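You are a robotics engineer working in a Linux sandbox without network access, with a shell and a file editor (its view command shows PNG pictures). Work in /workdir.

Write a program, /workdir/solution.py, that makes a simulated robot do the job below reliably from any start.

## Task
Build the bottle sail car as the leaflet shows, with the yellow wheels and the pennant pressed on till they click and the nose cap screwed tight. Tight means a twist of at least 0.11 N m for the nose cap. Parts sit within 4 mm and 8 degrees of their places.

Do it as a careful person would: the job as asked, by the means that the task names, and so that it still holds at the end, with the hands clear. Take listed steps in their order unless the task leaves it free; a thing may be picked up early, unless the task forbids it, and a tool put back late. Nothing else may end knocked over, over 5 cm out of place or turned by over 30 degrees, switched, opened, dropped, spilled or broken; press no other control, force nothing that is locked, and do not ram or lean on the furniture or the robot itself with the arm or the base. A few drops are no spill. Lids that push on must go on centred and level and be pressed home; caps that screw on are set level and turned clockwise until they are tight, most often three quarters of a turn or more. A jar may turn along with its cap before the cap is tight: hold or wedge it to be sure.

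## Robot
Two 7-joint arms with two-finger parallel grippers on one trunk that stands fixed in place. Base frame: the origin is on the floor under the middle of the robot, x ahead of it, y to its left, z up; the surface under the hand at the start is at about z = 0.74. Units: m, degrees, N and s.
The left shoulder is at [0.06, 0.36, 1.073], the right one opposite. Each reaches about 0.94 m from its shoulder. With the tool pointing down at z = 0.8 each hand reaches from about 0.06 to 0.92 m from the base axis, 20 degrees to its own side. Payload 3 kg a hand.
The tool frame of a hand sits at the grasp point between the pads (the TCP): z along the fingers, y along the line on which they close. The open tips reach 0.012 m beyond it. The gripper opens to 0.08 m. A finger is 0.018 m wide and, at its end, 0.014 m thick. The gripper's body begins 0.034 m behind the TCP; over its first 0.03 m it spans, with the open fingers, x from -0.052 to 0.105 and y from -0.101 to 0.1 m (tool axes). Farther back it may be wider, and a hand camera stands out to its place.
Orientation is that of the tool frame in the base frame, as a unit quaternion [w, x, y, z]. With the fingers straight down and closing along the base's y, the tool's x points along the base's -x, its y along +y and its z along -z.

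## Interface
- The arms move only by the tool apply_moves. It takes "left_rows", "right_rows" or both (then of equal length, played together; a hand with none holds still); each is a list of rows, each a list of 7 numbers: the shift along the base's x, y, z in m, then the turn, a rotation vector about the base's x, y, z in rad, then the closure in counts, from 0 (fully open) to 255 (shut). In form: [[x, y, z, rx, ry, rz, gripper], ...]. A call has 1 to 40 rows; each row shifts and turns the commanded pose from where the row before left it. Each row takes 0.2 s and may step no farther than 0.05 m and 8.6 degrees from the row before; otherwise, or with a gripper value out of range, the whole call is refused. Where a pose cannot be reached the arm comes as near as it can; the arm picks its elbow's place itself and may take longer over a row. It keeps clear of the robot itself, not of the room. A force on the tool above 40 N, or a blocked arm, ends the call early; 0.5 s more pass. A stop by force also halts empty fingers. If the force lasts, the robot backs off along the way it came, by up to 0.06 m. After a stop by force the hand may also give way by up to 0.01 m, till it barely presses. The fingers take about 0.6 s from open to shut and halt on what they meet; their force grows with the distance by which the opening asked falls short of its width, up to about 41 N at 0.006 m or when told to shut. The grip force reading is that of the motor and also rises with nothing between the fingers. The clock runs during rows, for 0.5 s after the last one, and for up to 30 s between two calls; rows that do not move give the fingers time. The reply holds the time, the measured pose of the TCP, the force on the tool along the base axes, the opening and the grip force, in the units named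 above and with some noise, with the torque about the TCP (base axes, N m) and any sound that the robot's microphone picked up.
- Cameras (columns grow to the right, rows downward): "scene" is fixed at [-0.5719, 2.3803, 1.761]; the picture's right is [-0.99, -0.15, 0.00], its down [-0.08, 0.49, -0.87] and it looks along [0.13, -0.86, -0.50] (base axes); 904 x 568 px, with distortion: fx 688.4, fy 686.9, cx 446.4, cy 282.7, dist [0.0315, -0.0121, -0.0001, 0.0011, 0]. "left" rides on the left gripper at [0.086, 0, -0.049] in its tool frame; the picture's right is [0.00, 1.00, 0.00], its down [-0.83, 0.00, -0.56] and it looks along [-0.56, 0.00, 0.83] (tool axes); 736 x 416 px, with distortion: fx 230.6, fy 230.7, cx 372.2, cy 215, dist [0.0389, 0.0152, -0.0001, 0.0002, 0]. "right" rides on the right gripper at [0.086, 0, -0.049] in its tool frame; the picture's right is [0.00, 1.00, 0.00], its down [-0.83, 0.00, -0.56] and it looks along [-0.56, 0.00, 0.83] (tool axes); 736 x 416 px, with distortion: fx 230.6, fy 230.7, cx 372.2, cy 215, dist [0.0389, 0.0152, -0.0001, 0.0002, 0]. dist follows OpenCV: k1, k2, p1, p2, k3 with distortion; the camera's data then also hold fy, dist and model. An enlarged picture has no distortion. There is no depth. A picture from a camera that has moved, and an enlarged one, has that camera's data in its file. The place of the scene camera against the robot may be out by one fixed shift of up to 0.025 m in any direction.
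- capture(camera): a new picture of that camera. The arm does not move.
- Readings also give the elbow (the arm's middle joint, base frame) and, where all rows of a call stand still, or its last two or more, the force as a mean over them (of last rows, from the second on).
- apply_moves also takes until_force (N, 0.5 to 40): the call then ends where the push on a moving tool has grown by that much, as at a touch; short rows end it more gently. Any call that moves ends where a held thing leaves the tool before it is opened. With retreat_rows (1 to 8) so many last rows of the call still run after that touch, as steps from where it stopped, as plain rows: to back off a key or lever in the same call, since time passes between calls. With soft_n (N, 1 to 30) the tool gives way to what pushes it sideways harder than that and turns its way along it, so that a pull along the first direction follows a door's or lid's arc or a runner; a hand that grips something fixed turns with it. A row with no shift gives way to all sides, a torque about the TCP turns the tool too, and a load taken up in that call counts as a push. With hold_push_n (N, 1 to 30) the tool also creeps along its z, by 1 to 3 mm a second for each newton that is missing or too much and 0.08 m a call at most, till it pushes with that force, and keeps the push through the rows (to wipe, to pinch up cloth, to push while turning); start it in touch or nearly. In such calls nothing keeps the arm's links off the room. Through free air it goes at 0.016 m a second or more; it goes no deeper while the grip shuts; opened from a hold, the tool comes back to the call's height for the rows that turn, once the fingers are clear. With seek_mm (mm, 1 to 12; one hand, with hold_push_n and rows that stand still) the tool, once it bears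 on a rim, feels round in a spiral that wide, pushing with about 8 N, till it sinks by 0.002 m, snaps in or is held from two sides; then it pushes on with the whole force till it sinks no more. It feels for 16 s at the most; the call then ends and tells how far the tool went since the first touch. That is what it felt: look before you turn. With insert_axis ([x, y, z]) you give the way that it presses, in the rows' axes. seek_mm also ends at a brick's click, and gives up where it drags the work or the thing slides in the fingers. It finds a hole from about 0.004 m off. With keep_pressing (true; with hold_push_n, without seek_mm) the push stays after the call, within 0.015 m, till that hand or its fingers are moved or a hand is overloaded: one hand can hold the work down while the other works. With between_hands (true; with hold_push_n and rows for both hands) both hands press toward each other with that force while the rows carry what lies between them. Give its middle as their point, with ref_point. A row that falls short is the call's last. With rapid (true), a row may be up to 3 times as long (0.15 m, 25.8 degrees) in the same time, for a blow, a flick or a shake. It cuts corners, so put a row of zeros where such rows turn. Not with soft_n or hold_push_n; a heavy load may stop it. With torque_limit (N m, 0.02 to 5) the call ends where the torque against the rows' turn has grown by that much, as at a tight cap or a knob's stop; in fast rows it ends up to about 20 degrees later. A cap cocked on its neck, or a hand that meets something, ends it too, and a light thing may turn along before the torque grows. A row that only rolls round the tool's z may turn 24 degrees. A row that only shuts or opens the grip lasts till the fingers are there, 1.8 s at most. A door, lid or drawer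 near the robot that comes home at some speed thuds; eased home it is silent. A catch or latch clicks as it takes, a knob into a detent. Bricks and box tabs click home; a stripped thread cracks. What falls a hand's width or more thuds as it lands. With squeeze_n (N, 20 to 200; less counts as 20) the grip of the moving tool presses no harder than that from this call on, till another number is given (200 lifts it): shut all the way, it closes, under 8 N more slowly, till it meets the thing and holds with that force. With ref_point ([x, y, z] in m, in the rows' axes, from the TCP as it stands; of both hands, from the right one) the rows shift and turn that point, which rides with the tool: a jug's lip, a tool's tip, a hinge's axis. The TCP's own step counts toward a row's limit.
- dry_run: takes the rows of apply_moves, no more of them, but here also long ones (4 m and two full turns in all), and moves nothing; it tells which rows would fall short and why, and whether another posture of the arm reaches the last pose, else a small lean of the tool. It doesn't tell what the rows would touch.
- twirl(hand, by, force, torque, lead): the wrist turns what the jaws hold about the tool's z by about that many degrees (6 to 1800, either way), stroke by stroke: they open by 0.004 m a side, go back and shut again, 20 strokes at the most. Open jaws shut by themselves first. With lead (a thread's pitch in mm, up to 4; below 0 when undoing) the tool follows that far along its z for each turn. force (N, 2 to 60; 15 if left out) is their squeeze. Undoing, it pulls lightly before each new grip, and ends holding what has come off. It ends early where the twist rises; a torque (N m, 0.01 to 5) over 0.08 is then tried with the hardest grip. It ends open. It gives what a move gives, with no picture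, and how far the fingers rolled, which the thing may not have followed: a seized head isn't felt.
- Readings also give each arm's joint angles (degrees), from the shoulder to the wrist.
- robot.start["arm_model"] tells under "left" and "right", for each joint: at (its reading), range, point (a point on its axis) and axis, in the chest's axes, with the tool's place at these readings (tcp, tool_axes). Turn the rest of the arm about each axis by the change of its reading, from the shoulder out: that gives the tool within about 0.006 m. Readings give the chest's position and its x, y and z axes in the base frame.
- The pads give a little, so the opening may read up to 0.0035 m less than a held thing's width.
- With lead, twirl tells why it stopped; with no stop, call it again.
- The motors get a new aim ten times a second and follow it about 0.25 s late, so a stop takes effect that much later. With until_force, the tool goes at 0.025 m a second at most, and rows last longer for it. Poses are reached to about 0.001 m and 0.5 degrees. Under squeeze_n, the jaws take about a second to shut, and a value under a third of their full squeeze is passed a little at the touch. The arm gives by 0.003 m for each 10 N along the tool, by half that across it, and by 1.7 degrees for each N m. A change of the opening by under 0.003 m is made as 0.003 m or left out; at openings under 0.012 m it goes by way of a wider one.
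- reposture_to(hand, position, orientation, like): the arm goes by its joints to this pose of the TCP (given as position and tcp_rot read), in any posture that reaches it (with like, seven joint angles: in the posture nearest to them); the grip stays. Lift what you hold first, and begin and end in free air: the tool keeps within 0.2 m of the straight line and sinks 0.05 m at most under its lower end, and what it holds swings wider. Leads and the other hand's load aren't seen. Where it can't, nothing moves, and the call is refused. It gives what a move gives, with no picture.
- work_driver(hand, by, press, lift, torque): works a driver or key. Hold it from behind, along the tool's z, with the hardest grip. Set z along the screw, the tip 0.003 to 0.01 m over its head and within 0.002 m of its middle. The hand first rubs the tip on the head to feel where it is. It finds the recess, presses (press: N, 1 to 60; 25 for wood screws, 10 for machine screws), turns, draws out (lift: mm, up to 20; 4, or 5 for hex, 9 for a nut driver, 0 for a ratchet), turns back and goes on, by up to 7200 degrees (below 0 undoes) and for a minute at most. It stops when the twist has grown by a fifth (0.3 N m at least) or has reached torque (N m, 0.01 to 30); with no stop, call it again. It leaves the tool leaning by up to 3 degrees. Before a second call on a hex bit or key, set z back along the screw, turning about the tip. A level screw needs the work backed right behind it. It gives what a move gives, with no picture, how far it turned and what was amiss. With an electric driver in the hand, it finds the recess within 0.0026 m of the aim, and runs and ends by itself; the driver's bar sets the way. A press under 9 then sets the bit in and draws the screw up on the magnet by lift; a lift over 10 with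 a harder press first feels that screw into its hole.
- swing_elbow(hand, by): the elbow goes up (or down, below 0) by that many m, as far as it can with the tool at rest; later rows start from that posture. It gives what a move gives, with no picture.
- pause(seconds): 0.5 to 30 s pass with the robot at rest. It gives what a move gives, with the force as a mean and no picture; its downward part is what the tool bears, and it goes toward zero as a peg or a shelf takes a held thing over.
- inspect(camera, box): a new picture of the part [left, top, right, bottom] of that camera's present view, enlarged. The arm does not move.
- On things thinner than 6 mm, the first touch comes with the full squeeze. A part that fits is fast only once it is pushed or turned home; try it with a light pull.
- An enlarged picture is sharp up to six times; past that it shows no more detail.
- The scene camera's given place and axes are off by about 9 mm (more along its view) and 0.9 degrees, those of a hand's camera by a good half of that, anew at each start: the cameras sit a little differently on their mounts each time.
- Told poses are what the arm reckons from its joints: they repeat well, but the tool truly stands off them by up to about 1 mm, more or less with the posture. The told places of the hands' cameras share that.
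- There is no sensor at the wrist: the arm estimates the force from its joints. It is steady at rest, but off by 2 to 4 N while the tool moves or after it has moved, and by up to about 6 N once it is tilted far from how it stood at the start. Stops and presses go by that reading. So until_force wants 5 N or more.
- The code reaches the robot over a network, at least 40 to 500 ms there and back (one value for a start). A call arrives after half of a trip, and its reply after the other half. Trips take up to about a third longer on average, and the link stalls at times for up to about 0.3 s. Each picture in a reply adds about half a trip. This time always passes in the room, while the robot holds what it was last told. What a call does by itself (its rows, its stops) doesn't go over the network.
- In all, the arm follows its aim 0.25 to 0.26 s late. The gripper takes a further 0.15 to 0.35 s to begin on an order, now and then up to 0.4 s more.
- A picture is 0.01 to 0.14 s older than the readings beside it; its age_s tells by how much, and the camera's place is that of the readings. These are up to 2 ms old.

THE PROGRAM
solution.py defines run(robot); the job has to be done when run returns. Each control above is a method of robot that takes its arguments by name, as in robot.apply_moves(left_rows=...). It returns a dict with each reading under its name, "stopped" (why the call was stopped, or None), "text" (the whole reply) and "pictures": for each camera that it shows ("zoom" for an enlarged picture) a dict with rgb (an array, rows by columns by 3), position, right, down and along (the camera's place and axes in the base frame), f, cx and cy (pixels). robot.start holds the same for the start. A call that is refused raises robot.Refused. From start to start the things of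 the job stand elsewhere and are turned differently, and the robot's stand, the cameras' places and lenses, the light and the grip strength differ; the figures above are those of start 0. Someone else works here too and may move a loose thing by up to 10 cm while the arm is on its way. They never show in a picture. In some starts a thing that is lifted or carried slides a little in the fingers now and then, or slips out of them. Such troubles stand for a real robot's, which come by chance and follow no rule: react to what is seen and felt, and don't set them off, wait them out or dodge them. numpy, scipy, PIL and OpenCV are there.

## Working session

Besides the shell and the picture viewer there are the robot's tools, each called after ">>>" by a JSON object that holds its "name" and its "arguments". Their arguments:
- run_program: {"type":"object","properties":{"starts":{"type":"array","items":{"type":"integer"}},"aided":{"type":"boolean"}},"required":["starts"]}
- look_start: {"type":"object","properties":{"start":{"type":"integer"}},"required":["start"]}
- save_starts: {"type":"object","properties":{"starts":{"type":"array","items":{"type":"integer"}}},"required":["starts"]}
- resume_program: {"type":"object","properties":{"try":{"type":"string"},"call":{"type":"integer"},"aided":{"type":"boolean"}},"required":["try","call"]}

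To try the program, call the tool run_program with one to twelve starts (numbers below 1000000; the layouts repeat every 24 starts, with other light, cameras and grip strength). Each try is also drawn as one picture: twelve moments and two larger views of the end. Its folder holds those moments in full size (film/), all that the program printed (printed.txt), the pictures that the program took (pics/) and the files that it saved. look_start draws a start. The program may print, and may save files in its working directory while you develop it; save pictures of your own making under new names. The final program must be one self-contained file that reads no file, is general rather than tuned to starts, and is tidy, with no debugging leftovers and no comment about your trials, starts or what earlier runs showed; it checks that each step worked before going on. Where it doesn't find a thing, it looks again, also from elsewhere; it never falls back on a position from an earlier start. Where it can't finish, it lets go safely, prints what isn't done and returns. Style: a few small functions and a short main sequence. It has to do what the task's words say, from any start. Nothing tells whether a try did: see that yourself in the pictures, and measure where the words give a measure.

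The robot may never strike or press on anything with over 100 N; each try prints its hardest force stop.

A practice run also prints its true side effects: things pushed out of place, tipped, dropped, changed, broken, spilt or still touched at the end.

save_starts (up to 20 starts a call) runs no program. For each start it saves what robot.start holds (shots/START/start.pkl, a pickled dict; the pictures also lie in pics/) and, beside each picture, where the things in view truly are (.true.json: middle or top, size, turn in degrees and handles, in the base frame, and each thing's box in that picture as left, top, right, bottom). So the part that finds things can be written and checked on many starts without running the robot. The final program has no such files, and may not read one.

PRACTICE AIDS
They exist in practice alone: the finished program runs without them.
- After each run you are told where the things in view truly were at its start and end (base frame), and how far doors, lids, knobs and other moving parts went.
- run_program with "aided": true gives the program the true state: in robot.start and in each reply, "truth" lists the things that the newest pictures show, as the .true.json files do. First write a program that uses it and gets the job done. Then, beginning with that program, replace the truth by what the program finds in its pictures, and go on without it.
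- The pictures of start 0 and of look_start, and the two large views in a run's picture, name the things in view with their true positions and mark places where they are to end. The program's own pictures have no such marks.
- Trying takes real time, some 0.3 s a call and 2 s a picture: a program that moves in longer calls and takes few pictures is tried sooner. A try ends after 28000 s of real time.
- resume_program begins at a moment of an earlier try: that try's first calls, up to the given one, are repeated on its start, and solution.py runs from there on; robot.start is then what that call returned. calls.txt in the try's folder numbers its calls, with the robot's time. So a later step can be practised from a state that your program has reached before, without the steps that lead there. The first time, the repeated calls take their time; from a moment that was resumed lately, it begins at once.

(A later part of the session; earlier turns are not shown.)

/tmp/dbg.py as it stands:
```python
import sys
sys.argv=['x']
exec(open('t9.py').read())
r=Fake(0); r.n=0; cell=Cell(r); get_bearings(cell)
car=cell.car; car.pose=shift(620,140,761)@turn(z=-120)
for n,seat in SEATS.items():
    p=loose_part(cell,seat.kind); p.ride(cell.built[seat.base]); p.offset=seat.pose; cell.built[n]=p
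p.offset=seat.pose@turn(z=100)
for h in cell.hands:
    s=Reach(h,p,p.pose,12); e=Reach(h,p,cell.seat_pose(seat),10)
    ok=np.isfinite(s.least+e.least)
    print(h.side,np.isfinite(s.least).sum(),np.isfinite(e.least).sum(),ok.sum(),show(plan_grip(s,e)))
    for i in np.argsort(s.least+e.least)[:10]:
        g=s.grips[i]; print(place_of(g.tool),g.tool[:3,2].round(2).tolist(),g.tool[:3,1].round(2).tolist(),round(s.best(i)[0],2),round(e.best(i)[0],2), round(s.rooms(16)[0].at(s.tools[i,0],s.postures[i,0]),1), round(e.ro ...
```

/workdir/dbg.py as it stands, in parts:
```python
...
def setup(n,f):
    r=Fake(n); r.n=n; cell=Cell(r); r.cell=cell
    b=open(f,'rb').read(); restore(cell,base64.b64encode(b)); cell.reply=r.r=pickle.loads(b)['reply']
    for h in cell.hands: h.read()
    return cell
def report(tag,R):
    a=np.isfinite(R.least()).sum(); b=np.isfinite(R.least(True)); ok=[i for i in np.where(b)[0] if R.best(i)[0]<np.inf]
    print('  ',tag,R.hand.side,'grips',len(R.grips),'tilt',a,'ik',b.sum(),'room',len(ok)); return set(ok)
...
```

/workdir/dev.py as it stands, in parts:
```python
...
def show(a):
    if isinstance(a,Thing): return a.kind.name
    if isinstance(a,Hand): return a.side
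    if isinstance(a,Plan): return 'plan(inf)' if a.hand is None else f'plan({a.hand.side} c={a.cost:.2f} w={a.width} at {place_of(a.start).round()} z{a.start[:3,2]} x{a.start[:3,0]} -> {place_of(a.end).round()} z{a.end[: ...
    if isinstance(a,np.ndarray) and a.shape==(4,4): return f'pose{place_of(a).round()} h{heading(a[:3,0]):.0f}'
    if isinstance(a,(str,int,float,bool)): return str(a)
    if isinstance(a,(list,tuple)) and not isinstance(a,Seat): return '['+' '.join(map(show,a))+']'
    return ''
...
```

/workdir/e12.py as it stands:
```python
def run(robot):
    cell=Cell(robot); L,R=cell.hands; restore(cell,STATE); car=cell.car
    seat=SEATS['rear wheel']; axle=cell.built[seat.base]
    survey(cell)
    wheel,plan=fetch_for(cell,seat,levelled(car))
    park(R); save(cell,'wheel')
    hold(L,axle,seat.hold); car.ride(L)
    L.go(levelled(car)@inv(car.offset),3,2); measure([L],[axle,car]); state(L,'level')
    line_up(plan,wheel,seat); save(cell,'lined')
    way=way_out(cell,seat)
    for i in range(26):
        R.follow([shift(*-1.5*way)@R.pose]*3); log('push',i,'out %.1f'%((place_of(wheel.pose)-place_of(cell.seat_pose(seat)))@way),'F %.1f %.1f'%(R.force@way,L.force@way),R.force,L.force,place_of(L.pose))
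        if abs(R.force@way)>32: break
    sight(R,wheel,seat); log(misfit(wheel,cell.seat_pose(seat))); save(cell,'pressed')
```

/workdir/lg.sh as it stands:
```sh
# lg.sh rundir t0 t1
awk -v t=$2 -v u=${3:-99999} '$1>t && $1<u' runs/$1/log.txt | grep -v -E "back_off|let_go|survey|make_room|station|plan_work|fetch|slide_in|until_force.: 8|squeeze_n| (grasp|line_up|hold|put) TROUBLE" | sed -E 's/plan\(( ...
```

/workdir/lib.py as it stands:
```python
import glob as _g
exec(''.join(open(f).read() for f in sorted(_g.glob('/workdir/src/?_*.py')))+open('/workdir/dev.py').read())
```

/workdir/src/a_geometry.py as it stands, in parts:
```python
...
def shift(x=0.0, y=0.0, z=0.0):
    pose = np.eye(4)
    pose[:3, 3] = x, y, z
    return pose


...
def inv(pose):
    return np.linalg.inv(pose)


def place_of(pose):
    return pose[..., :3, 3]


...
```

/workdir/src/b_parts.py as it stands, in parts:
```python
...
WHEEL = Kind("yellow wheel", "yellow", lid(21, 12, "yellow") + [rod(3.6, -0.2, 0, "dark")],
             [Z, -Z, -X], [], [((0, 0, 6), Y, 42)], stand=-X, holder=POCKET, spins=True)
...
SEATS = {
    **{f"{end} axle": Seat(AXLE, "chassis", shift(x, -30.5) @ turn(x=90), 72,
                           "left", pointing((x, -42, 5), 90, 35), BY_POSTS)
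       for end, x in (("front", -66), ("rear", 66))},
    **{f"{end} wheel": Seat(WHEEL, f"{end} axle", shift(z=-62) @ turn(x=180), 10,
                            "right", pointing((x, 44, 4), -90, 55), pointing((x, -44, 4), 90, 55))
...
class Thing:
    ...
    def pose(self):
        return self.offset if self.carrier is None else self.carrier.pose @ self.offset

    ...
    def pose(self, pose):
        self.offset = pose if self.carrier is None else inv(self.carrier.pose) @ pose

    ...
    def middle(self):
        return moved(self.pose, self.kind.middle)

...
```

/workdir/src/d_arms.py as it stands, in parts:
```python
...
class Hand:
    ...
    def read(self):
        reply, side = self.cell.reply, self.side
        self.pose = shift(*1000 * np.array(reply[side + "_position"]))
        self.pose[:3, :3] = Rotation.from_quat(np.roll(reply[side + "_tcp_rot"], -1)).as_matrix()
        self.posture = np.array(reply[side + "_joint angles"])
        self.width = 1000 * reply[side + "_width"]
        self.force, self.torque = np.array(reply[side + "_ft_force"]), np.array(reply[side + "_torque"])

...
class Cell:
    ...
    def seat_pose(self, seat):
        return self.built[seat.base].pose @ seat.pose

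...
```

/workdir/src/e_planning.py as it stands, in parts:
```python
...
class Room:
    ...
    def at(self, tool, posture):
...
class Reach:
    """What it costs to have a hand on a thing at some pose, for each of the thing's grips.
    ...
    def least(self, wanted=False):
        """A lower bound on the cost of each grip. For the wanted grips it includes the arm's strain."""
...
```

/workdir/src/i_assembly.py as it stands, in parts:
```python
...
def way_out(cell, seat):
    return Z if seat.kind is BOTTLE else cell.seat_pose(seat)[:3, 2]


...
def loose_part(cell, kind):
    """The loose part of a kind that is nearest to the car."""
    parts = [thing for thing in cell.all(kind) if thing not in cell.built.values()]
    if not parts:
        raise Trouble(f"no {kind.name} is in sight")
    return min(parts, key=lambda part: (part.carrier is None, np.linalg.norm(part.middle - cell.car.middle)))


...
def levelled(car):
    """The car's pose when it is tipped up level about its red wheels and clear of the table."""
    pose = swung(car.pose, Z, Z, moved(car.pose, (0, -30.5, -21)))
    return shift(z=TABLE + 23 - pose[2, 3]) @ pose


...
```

View /workdir/runs/025_start102/film.png

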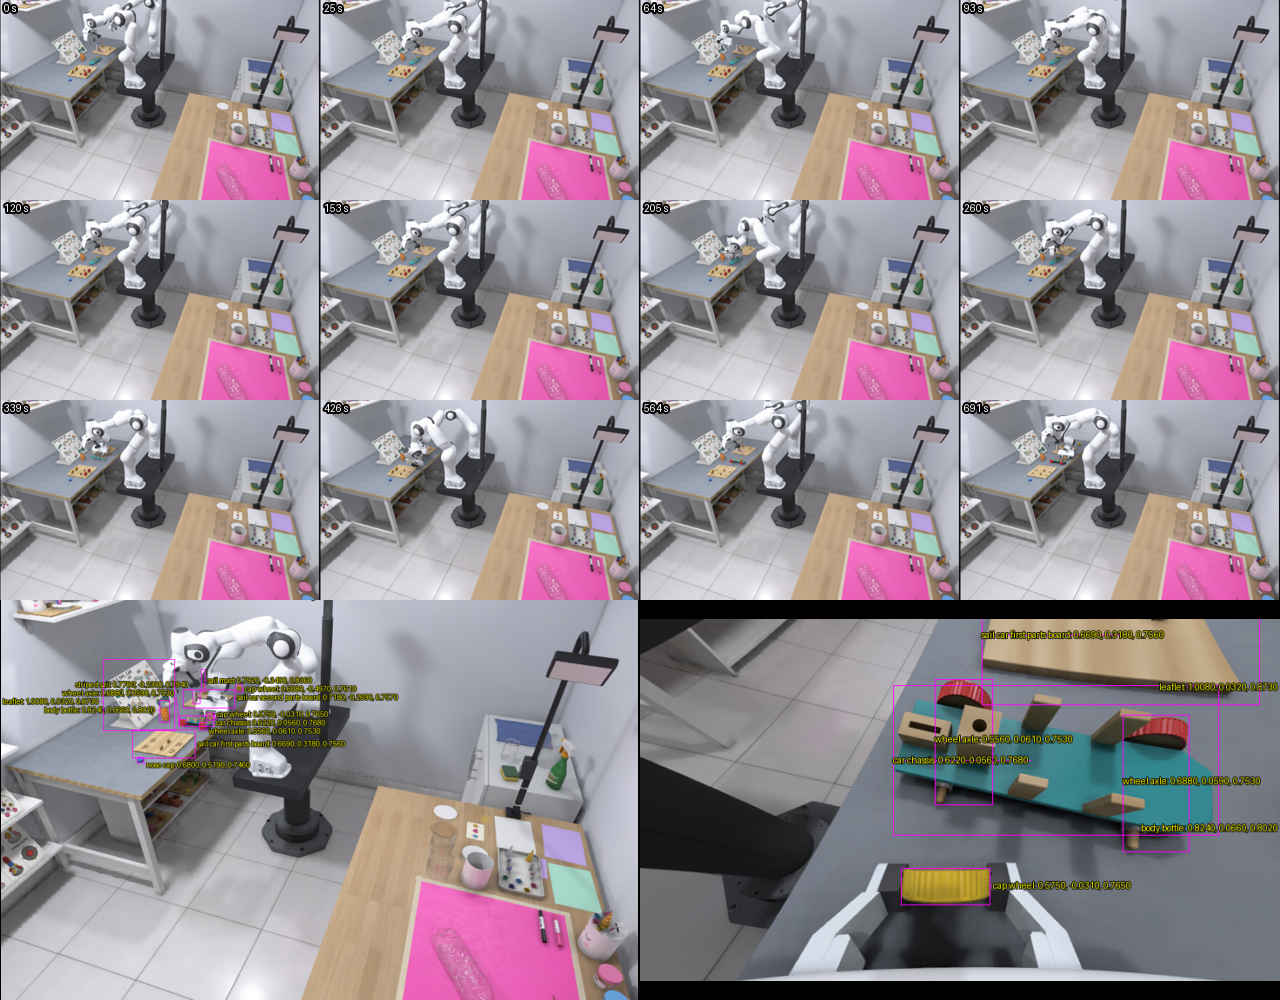

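```bash
cd /workdir && cat dbg.py fake.py tw.py; bash lg.sh 025_start101 590 640 | grep -v "recognise\|GONE" | head -40; echo; bash lg.sh 025_start104 400 560 | grep -v "recognise" | head -70
```

```text
# dbg.py layout state.pkl seatname : why is there no grip?
import sys
exec(open('fake.py').read()); exec(open('tw.py').read())
def setup(n,f):
    r=Fake(n); r.n=n; cell=Cell(r); r.cell=cell
    b=open(f,'rb').read(); restore(cell,base64.b64encode(b)); cell.reply=r.r=pickle.loads(b)['reply']
    for h in cell.hands: h.read()
    return cell
def report(tag,R):
    a=np.isfinite(R.least()).sum(); b=np.isfinite(R.least(True)); ok=[i for i in np.where(b)[0] if R.best(i)[0]<np.inf]
    print('  ',tag,R.hand.side,'grips',len(R.grips),'tilt',a,'ik',b.sum(),'room',len(ok)); return set(ok)
if __name__=='__main__':
  for spec in sys.argv[1:]:
    n,name,*f=spec.split(':'); cell=setup(int(n),f[0] if f else f'/tmp/fs/{n}_{name}.pkl'); seat=SEATS[name]
    part=loose_part(cell,seat.kind); print(spec,part.middle.round(),'up',part.pose[2,:3].round(2).tolist(),'axis h',round(heading(part.pose[:3,2])),'car',show(cell.car.pose))
    print('   near:',[(t.kind.name,int(cKDTree(t.skin).query(part.skin)[0].min())) for t in cell.things if t is not part and cKDTree(t.skin).query(part.skin)[0].min()<130])
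    S={h:report('start',Reach(h,part,part.pose)) for h in cell.hands}
    for h in ([getattr(cell,seat.side)] if seat.side else cell.hands):
        E=set()
        for spin in (range(0,360,60) if name=='pennant' else (0,)):
            R=Reach(h,part,cell.seat_pose(seat)@turn(z=spin),10,cell.car.pose@seat.tool if seat.side else None,way_out(cell,seat),cell.car.pose)
            if name=='pennant': b=np.isfinite(R.least(True)); E|={i for i in np.where(b)[0] if R.best(i)[0]<np.inf}
            else: E|=report('end',R)
        print('   ends',h.side,len(E),'common',len(E&S[h]))
# kinematic stand-in for the robot (dev only)
exec(open('/workdir/lib.py').read())
import truths
class Fake:
    class Refused(Exception): pass
    def __init__(s,n):
        s.start=pickle.load(open(f'/workdir/shots/{n}/start.pkl','rb')); s.r={k:v for k,v in s.start.items() if k!='arm_model'}; s.cell=None; s.calls=0
    def dry_run(s,**k): return dict(text='')
    def apply_moves(s,**k):
        s.calls+=1
        for h in s.cell.hands:
            rows=k.get(h.side+'_rows')
            if not rows: continue
            T,q=h.pose,h.posture; assert len(rows)<=40
            for r in rows:
                assert np.linalg.norm(r[:3])<=.05 and np.linalg.norm(r[3:6])<=np.radians(8.6),r
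                T=stepped(T,np.array(r[:6])/np.repeat([1e-3,np.pi/180],3))
                q,st=h.arm.solve(T,q); q=q[0]
                if np.isinf(st[0]) and not getattr(s,'warned',0): print('   fake: near limit',h.side,q,'t',round(s.r['t']))
                s.warned=np.isinf(st[0])
            s.r=dict(s.r); s.r['t']+=0.2*len(rows)+0.8
            s.r[h.side+'_position']=list(place_of(T)/1000); s.r[h.side+'_tcp_rot']=list(np.roll(Rotation.from_matrix(T[:3,:3]).as_quat(),1)); s.r[h.side+'_joint angles']=list(q)
            w=80*(1-rows[-1][6]/255); s.r[h.side+'_width']=(max(w,getattr(h,'expect',0)) if rows[-1][6]==255 else w)/1000
        return s.r
# world from truth (dev only)
def holder_kind(kind): return kind.holder
def truth_world(cell,T):
    out=[]
    for t in T:
        c=1000*np.array(t['centre']); n=t['name']; yaw=t['yaw']; z=1000*t['foot_top_z'][0]
        def put(k,up,yaw,z,hold=False):
            th=Thing(k,k.resting(up,yaw,np.r_[c[:2],z])); out.append(th)
            if hold: out.append(Thing(holder_kind(k),th.pose))
        if 'chassis' in n: put(CHASSIS,Z,yaw,740)
        elif 'axle' in n: put(AXLE,-X,yaw-90,749,True)
        elif 'cap wheel' in n: put(WHEEL,-X,yaw+90,749,True)
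        elif 'bottle' in n: put(BOTTLE,Z,0,z)
        elif 'nose cap' in n: put(CAP,Z,0,z)
        elif 'fin' in n: put(FIN,Z,yaw,749,True)
        elif 'sail mast' in n: put(MAST,Z,yaw,749,True)
        elif 'striped' in n: put(SAIL,Z,yaw,749,True)
        elif 'pennant' in n: put(PENNANT,(-0.2,1,0),yaw,float(740 if c[2]<750 else 749))
        elif 'board' in n: put(BOARD,Z,yaw,740)
        elif 'leaflet' in n: out.append(Thing(LEAFLET,shift(c[0],c[1],740)@turn(z=yaw+90)@shift(-96)))
    cell.things=out
 592.2 fit#63 chassis 0.99/141 d=[0.3 3. 0.6 0.1 0. 0.2]
 596.0 r 9 {'until_force': 7} [689.6 22.6 779.6] w63.2 F [0.2 2.2 3.1] 
 599.3 fit#64 chassis 0.89/173 d=[-0.3 -0.6 -0.7 -1.2 0. -0. ]
 599.3 SAVED rear_wheel t=599.30
 607.2 -> [pose[680. 60. 761.] h180 []]
 607.2 plan_regrip yellow wheel []
 607.2 -> plan(inf)
 607.2 TROUBLE no grip on the yellow wheel serves
 607.2 recover 
 627.6 SAVED rear_wheel t=627.60
 634.4 -> [pose[680. 60. 761.] h180 []]
 634.4 plan_regrip yellow wheel []
 634.4 -> plan(inf)
 634.4 TROUBLE no grip on the yellow wheel serves
 634.4 recover 

 408.4 fit#52 axle 1.00/129 d=[-0.8 -0.8 -0.3 0.1 0.5 0.2]
 414.6 fit#53 axle 0.99/172 d=[ 0.3 0.5 0. -0. 0.2 -0.1]
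 414.6 put plan(left w42 [607. 504. 770.] z[ 0.3 -0.1 -0.9]) axle
 414.6 TROUBLE the left hand has no clear way
 414.6 recover 
 414.6 fit#54 axle 0.99/169 d=[ 0.1 0.2 0.1 -0.1 -0.4 0.1]
 414.6 set_down left
 414.6 put plan(left w41 [710. 695. 763.] z[ 0. -0.1 -1. ]) axle
 424.0 fit#55 axle 0.99/163 d=[-1.6 -0.7 -0.6 0.8 0.2 -0. ]
 426.6 l 8 {'until_force': 7} [711.6 695. 762.6] w41.1 F [-0.3 0.1 -1.1] 
 429.4 fit#56 axle 0.92/167 d=[-2.2 -0.5 -0.6 -0.4 -0. 1.6]
 434.1 lower right
 435.9 r 14 {'until_force': 6} [631. 129.5 794.4] w63.3 F [-1.2 -0.8 0.8] stopped in row 6 (right hand): the force on the tool changed by as much as was asked; the comman
 439.7 SAVED rear_axle t=439.70
 451.2 -> [pose[614. 155. 761.] h-175 []]
 451.2 grasp plan(right w64 [625. 126. 794.] z[-0. 0.6 -0.8]) chassis
 463.3 fit#57 chassis 0.56/174 d=[ 6. 7.1 -3.3 0. -2.1 -5.5]
 463.3 grasp plan(right w64 [627. 132. 791.] z[ 0.1 0.6 -0.8]) chassis
 467.4 fit#58 chassis 0.98/161 d=[ 0.4 0.4 -2.7 0.5 -1.5 -0.4]
 474.0 fit#59 chassis 1.00/140 d=[0.1 0.5 1.1 0.4 0. 0.1]
 477.4 plan_regrip axle []
 477.4 -> plan(left w42 [708. 694. 761.] z[ 0. -0.1 -1. ])
 477.4 grasp plan(left w42 [708. 694. 761.] z[ 0. -0.1 -1. ]) axle
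 488.3 fit#60 axle 0.92/167 d=[ 0. -0.2 -0. -0.1 0. 0.1]
 494.6 fit#61 axle 0.99/161 d=[-1.8 -0.2 -0.3 0.7 -0.1 -0.2]
 494.6 put plan(left w42 [708. 694. 761.] z[ 0. -0.1 -1. ]) axle
 494.6 TROUBLE the left hand has no clear way
 494.6 recover 
 494.6 fit#62 axle 1.00/161 d=[ 0.2 -0. 0.1 0.3 -0. -0.1]
 494.6 set_down left
 494.6 put plan(left w41 [727. 643. 763.] z[-0.1 0.1 -1. ]) axle
 504.8 fit#63 axle 0.95/168 d=[-1.7 -0.6 0.1 0.1 0.4 0.1]
 507.7 l 9 {'until_force': 7} [728.8 643.4 762.8] w41.1 F [-0.3 0. -0.3] 
 510.4 fit#64 axle 1.00/166 d=[-2.5 -0.3 -0.7 0.2 0.1 -2.1]
 514.9 lower right
 517.4 r 14 {'until_force': 6} [627.6 124.5 781.3] w63.3 F [-0.8 0. -2.1] stopped in row 10 (right hand): the force on the tool changed by as much as was asked; the comma
 520.8 SAVED rear_axle t=520.80
 533.4 GONE chassis
 533.4 -> [pose[616. 162. 761.] h-175 []]
 533.4 grasp plan(right w64 [628. 126. 781.] z[-0.1 0.8 -0.6]) chassis
 550.0 fit#66 chassis 1.00/159 d=[-0.7 -1.1 -1.2 -0.3 -0.2 -0.2]
 556.5 fit#67 chassis 1.00/138 d=[-0.1 -0.3 0. 0.1 -0. 0. ]
 559.8 grasp plan(left w42 [726. 641. 763.] z[-0.1 0.2 -1. ]) axle
```

```bash
cd /workdir && cat > /tmp/d1.py <<'E'
exec(open('dbg.py').read().split("if __name__")[0])
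cell=setup(5,'runs/025_start101/state_rear_wheel.pkl'); seat=SEATS['rear wheel']
part=loose_part(cell,WHEEL); print(part.middle.round(), show(cell.car.pose), cell.car.pose[2,:3])
lv=levelled(cell.car); motion=lv@inv(cell.car.pose)
for h in cell.hands: report('start',Reach(h,part,part.pose))
E=Reach(cell.right,part,motion@cell.seat_pose(seat),10,lv@seat.tool,motion[:3,:3]@way_out(cell,seat),lv); report('end',E)
b=np.isfinite(E.least(True))
for i in np.where(b)[0]:
    for sp in np.where(np.isfinite(E.costs[i]))[0]:
        t=E.tools[i,sp]; print(i,sp,place_of(t).round(),E.rooms(42)[0].at(t,E.postures[i,sp]).round(1),[round(r.at(shift(*o*w)@t,E.postures[i,sp]),1) for o in (10,25,45) for r,w in zip(E.rooms(42),(-t[:3,2],E.way))])
print([(t.kind.name,t.middle.round()) for t in cell.things])
E
OMP_NUM_THREADS=1 python /tmp/d1.py 2>&1 | tail -30 | cut -c1-400; bash lg.sh 025_start104 360 416 | head -30
```

```text
[825. 313. 770.] pose[680.  60. 753.] h180 [ 0.  -0.2  1. ]
   start left grips 252 tilt 140 ik 75 room 62
   start right grips 252 tilt 140 ik 0 room 0
   end right grips 252 tilt 8 ik 8 room 0
98 12 [614.  26. 763.] 1.2 [np.float64(2.1), np.float64(5.8), np.float64(5.9), np.float64(5.8), np.float64(17.2), np.float64(0.8)]
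99 12 [614.  23. 766.] 1.2 [np.float64(4.9), np.float64(7.6), np.float64(7.4), np.float64(8.4), np.float64(20.2), np.float64(0.8)]
100 12 [614.  20. 768.] 1.2 [np.float64(5.0), np.float64(7.7), np.float64(9.4), np.float64(11.0), np.float64(23.8), np.float64(0.8)]
101 12 [614.  26. 767.] -1.8 [np.float64(1.9), np.float64(4.6), np.float64(6.6), np.float64(9.4), np.float64(18.4), np.float64(3.8)]
102 12 [614.  23. 762.] 4.2 [np.float64(4.2), np.float64(4.8), np.float64(6.6), np.float64(4.8), np.float64(18.4), np.float64(-2.2)]
103 12 [614.  25. 772.] -1.1 [np.float64(5.0), np.float64(5.3), np.float64(8.7), np.float64(14.9), np.float64(22.8), np.float64(6.8)]
104 12 [614.  17. 763.] 5.0 [np.float64(5.0), np.float64(5.7), np.float64(8.7), np.float64(5.7), np.float64(22.8), np.float64(-5.2)]
110 12 [614.  23. 772.] -1.5 [np.float64(5.0), np.float64(3.2), np.float64(9.4), np.float64(3.2), np.float64(18.1), np.float64(-4.4)]
[('leaflet', array([1014.,  100.,  876.])), ('parts board', array([762., 311., 744.])), ('parts board', array([ 743., -224.,  753.])), ('chassis', array([680.,  56., 768.])), ('bottle', array([635., 540., 803.])), ('sail', array([ 798., -182.,  795.])), ('sail holder', array([ 799., -151.,  763.])), ('axle', array([614.,  60., 753.])), ('axle holder', array([696., 387., 760.])), ('axle', array([74
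 360.3 fit#46 axle 0.82/57 d=[ 1.1 0.1 -0.5 0. 0.1 0.1]
 366.6 fit#47 axle 0.89/74 d=[ 0.2 0.8 1.5 0. 1.1 -0.1]
 366.6 line_up plan(left w42 [591. 430. 770.] z[ 0.5 -0.1 -0.9]) axle 
 379.7 fit#48 axle 0.91/96 d=[-1.3 -1. -0.5 -0.5 -0.3 0.2] chassis 1.00/107 d=[-0.2 -1.7 0.4 -0.3 0.5 0.1]
 382.0 fit#49 axle 0.88/104 d=[-0.1 -0.3 0. 0. -0.4 -0.1] chassis 1.00/112 d=[-0.1 0.1 -0.1 0.2 -0. 0. ]
 385.8 l 9 {'until_force': 6} [686.2 268.1 773.6] w41.1 F [ 2.1 1.7 -2.7] 
 385.8 fit#50 axle 0.91/116 d=[-0. 0.3 0.3 0. -0.7 0.1] chassis 1.00/115 d=[ 0.1 0.3 -0.2 -0.2 -0. -0. ]
 391.3 l 18 {'until_force': 7} [686.6 198.3 773.8] w41.1 F [ 1.8 2.8 -0.2] 
 391.3 fit#51 axle 0.94/204 d=[-0.1 -0.1 -0.7 0.8 -0.1 -0. ] chassis 1.00/157 d=[-0.3 -0.2 0.1 0.1 0. 0.1]
 395.3 plan_regrip axle []
 395.3 -> plan(left w42 [607. 504. 770.] z[ 0.3 -0.1 -0.9])
 395.3 grasp plan(left w42 [607. 504. 770.] z[ 0.3 -0.1 -0.9]) axle
 408.4 fit#52 axle 1.00/129 d=[-0.8 -0.8 -0.3 0.1 0.5 0.2]
 414.6 fit#53 axle 0.99/172 d=[ 0.3 0.5 0. -0. 0.2 -0.1]
 414.6 put plan(left w42 [607. 504. 770.] z[ 0.3 -0.1 -0.9]) axle
 414.6 TROUBLE the left hand has no clear way
 414.6 recover 
 414.6 fit#54 axle 0.99/169 d=[ 0.1 0.2 0.1 -0.1 -0.4 0.1]
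 414.6 set_down left
 414.6 put plan(left w41 [710. 695. 763.] z[ 0. -0.1 -1. ]) axle
```

```bash
cd /workdir && grep -n "plan(left c.*w=42 at \[607" runs/025_start104/log.txt | head -2 | cut -c1-330; cat > /tmp/d2.py <<'E'
exec(open('dbg.py').read().split("if __name__")[0])
cell=setup(8,'runs/025_start104/state_rear_axle.pkl')
print([(t.kind.name,t.middle.round().tolist()) for t in cell.things if 'holder' not in t.kind.name])
E
OMP_NUM_THREADS=1 python /tmp/d2.py; awk '$2>400 && $2<416' runs/025_start104/postures.txt | cut -c1-70;  grep right runs/025_start104/postures.txt | awk '$2>330 && $2<416' | cut -c1-70
```

```text
95: 395.3   -> plan(left c=3.43 w=42 at [607. 504. 770.] z[ 0.3 -0.1 -0.9] x[-0.9  0.1 -0.3] -> [802. 150. 762.] z[-0.  -0.1 -1. ] x[ 0.5  0.9 -0.1]) (6.0s)
96: 395.3 grasp plan(left c=3.43 w=42 at [607. 504. 770.] z[ 0.3 -0.1 -0.9] x[-0.9  0.1 -0.3] -> [802. 150. 762.] z[-0.  -0.1 -1. ] x[ 0.5  0.9 -0.1]) axle
[('leaflet', [965.0, 117.0, 876.0]), ('parts board', [683.0, 415.0, 744.0]), ('parts board', [659.0, -194.0, 744.0]), ('chassis', [615.0, 155.0, 763.0]), ('bottle', [589.0, 645.0, 802.0]), ('sail', [711.0, -146.0, 795.0]), ('axle', [708.0, 675.0, 753.0]), ('axle', [681.0, 161.0, 749.0]), ('mast', [747.0, -260.0, 836.0]), ('fin', [613.0, -261.0, 775.0]), ('yellow wheel', [752.0, 407.0, 771.0]), ('yellow wheel', [766.0, 480.0, 769.0]), ('cap', [613.0, 0.0, 746.0]), ('pennant', [555.0, -151.0, 754.0])]
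left 402.4 0.0 38.1 8.3 106.1 41.9 40.5 62.5 -0.0062 -1.0 0.0012 685.8
left 408.4 -30.7 26.3 17.6 135.7 28.2 0.6 -53.1 -0.9279 0.1527 0.3401 
left 409.8 -29.3 30.8 16.6 133.1 27.5 -0.8 -52.6 -0.9314 0.1534 0.3302
left 411.3 -28.8 34.3 16.3 130.8 27.0 -2.1 -52.6 -0.9317 0.1514 0.3302
left 413.0 -28.8 34.3 16.3 130.8 27.0 -2.1 -52.6 -0.9317 0.1514 0.3302
left 414.6 -26.9 27.6 14.4 133.0 26.8 2.5 -50.6 -0.9314 0.1534 0.3302 
right 334.5 -40.7 -42.3 33.0 152.0 31.4 60.2 -48.3 -0.925 -0.3437 0.16
right 340.7 -0.6 59.5 39.7 90.2 11.0 23.4 98.6 0.0058 1.0 0.0006 674.9
right 342.3 2.5 62.1 38.2 87.5 10.6 21.8 99.3 0.0046 0.9999 0.0122 673
right 344.1 4.4 65.2 37.8 84.0 10.6 21.8 99.1 0.0051 0.9999 0.0109 674
right 345.9 4.5 65.1 37.6 83.9 10.7 22.2 99.3 0.0088 1.0 0.0047 674.4 
right 347.5 3.8 60.0 38.0 86.6 11.8 23.9 100.9 0.0115 0.9999 0.0057 67
right 350.9 5.7 58.7 38.7 92.6 13.0 17.9 101.5 0.0013 1.0 0.0005 630.4
```

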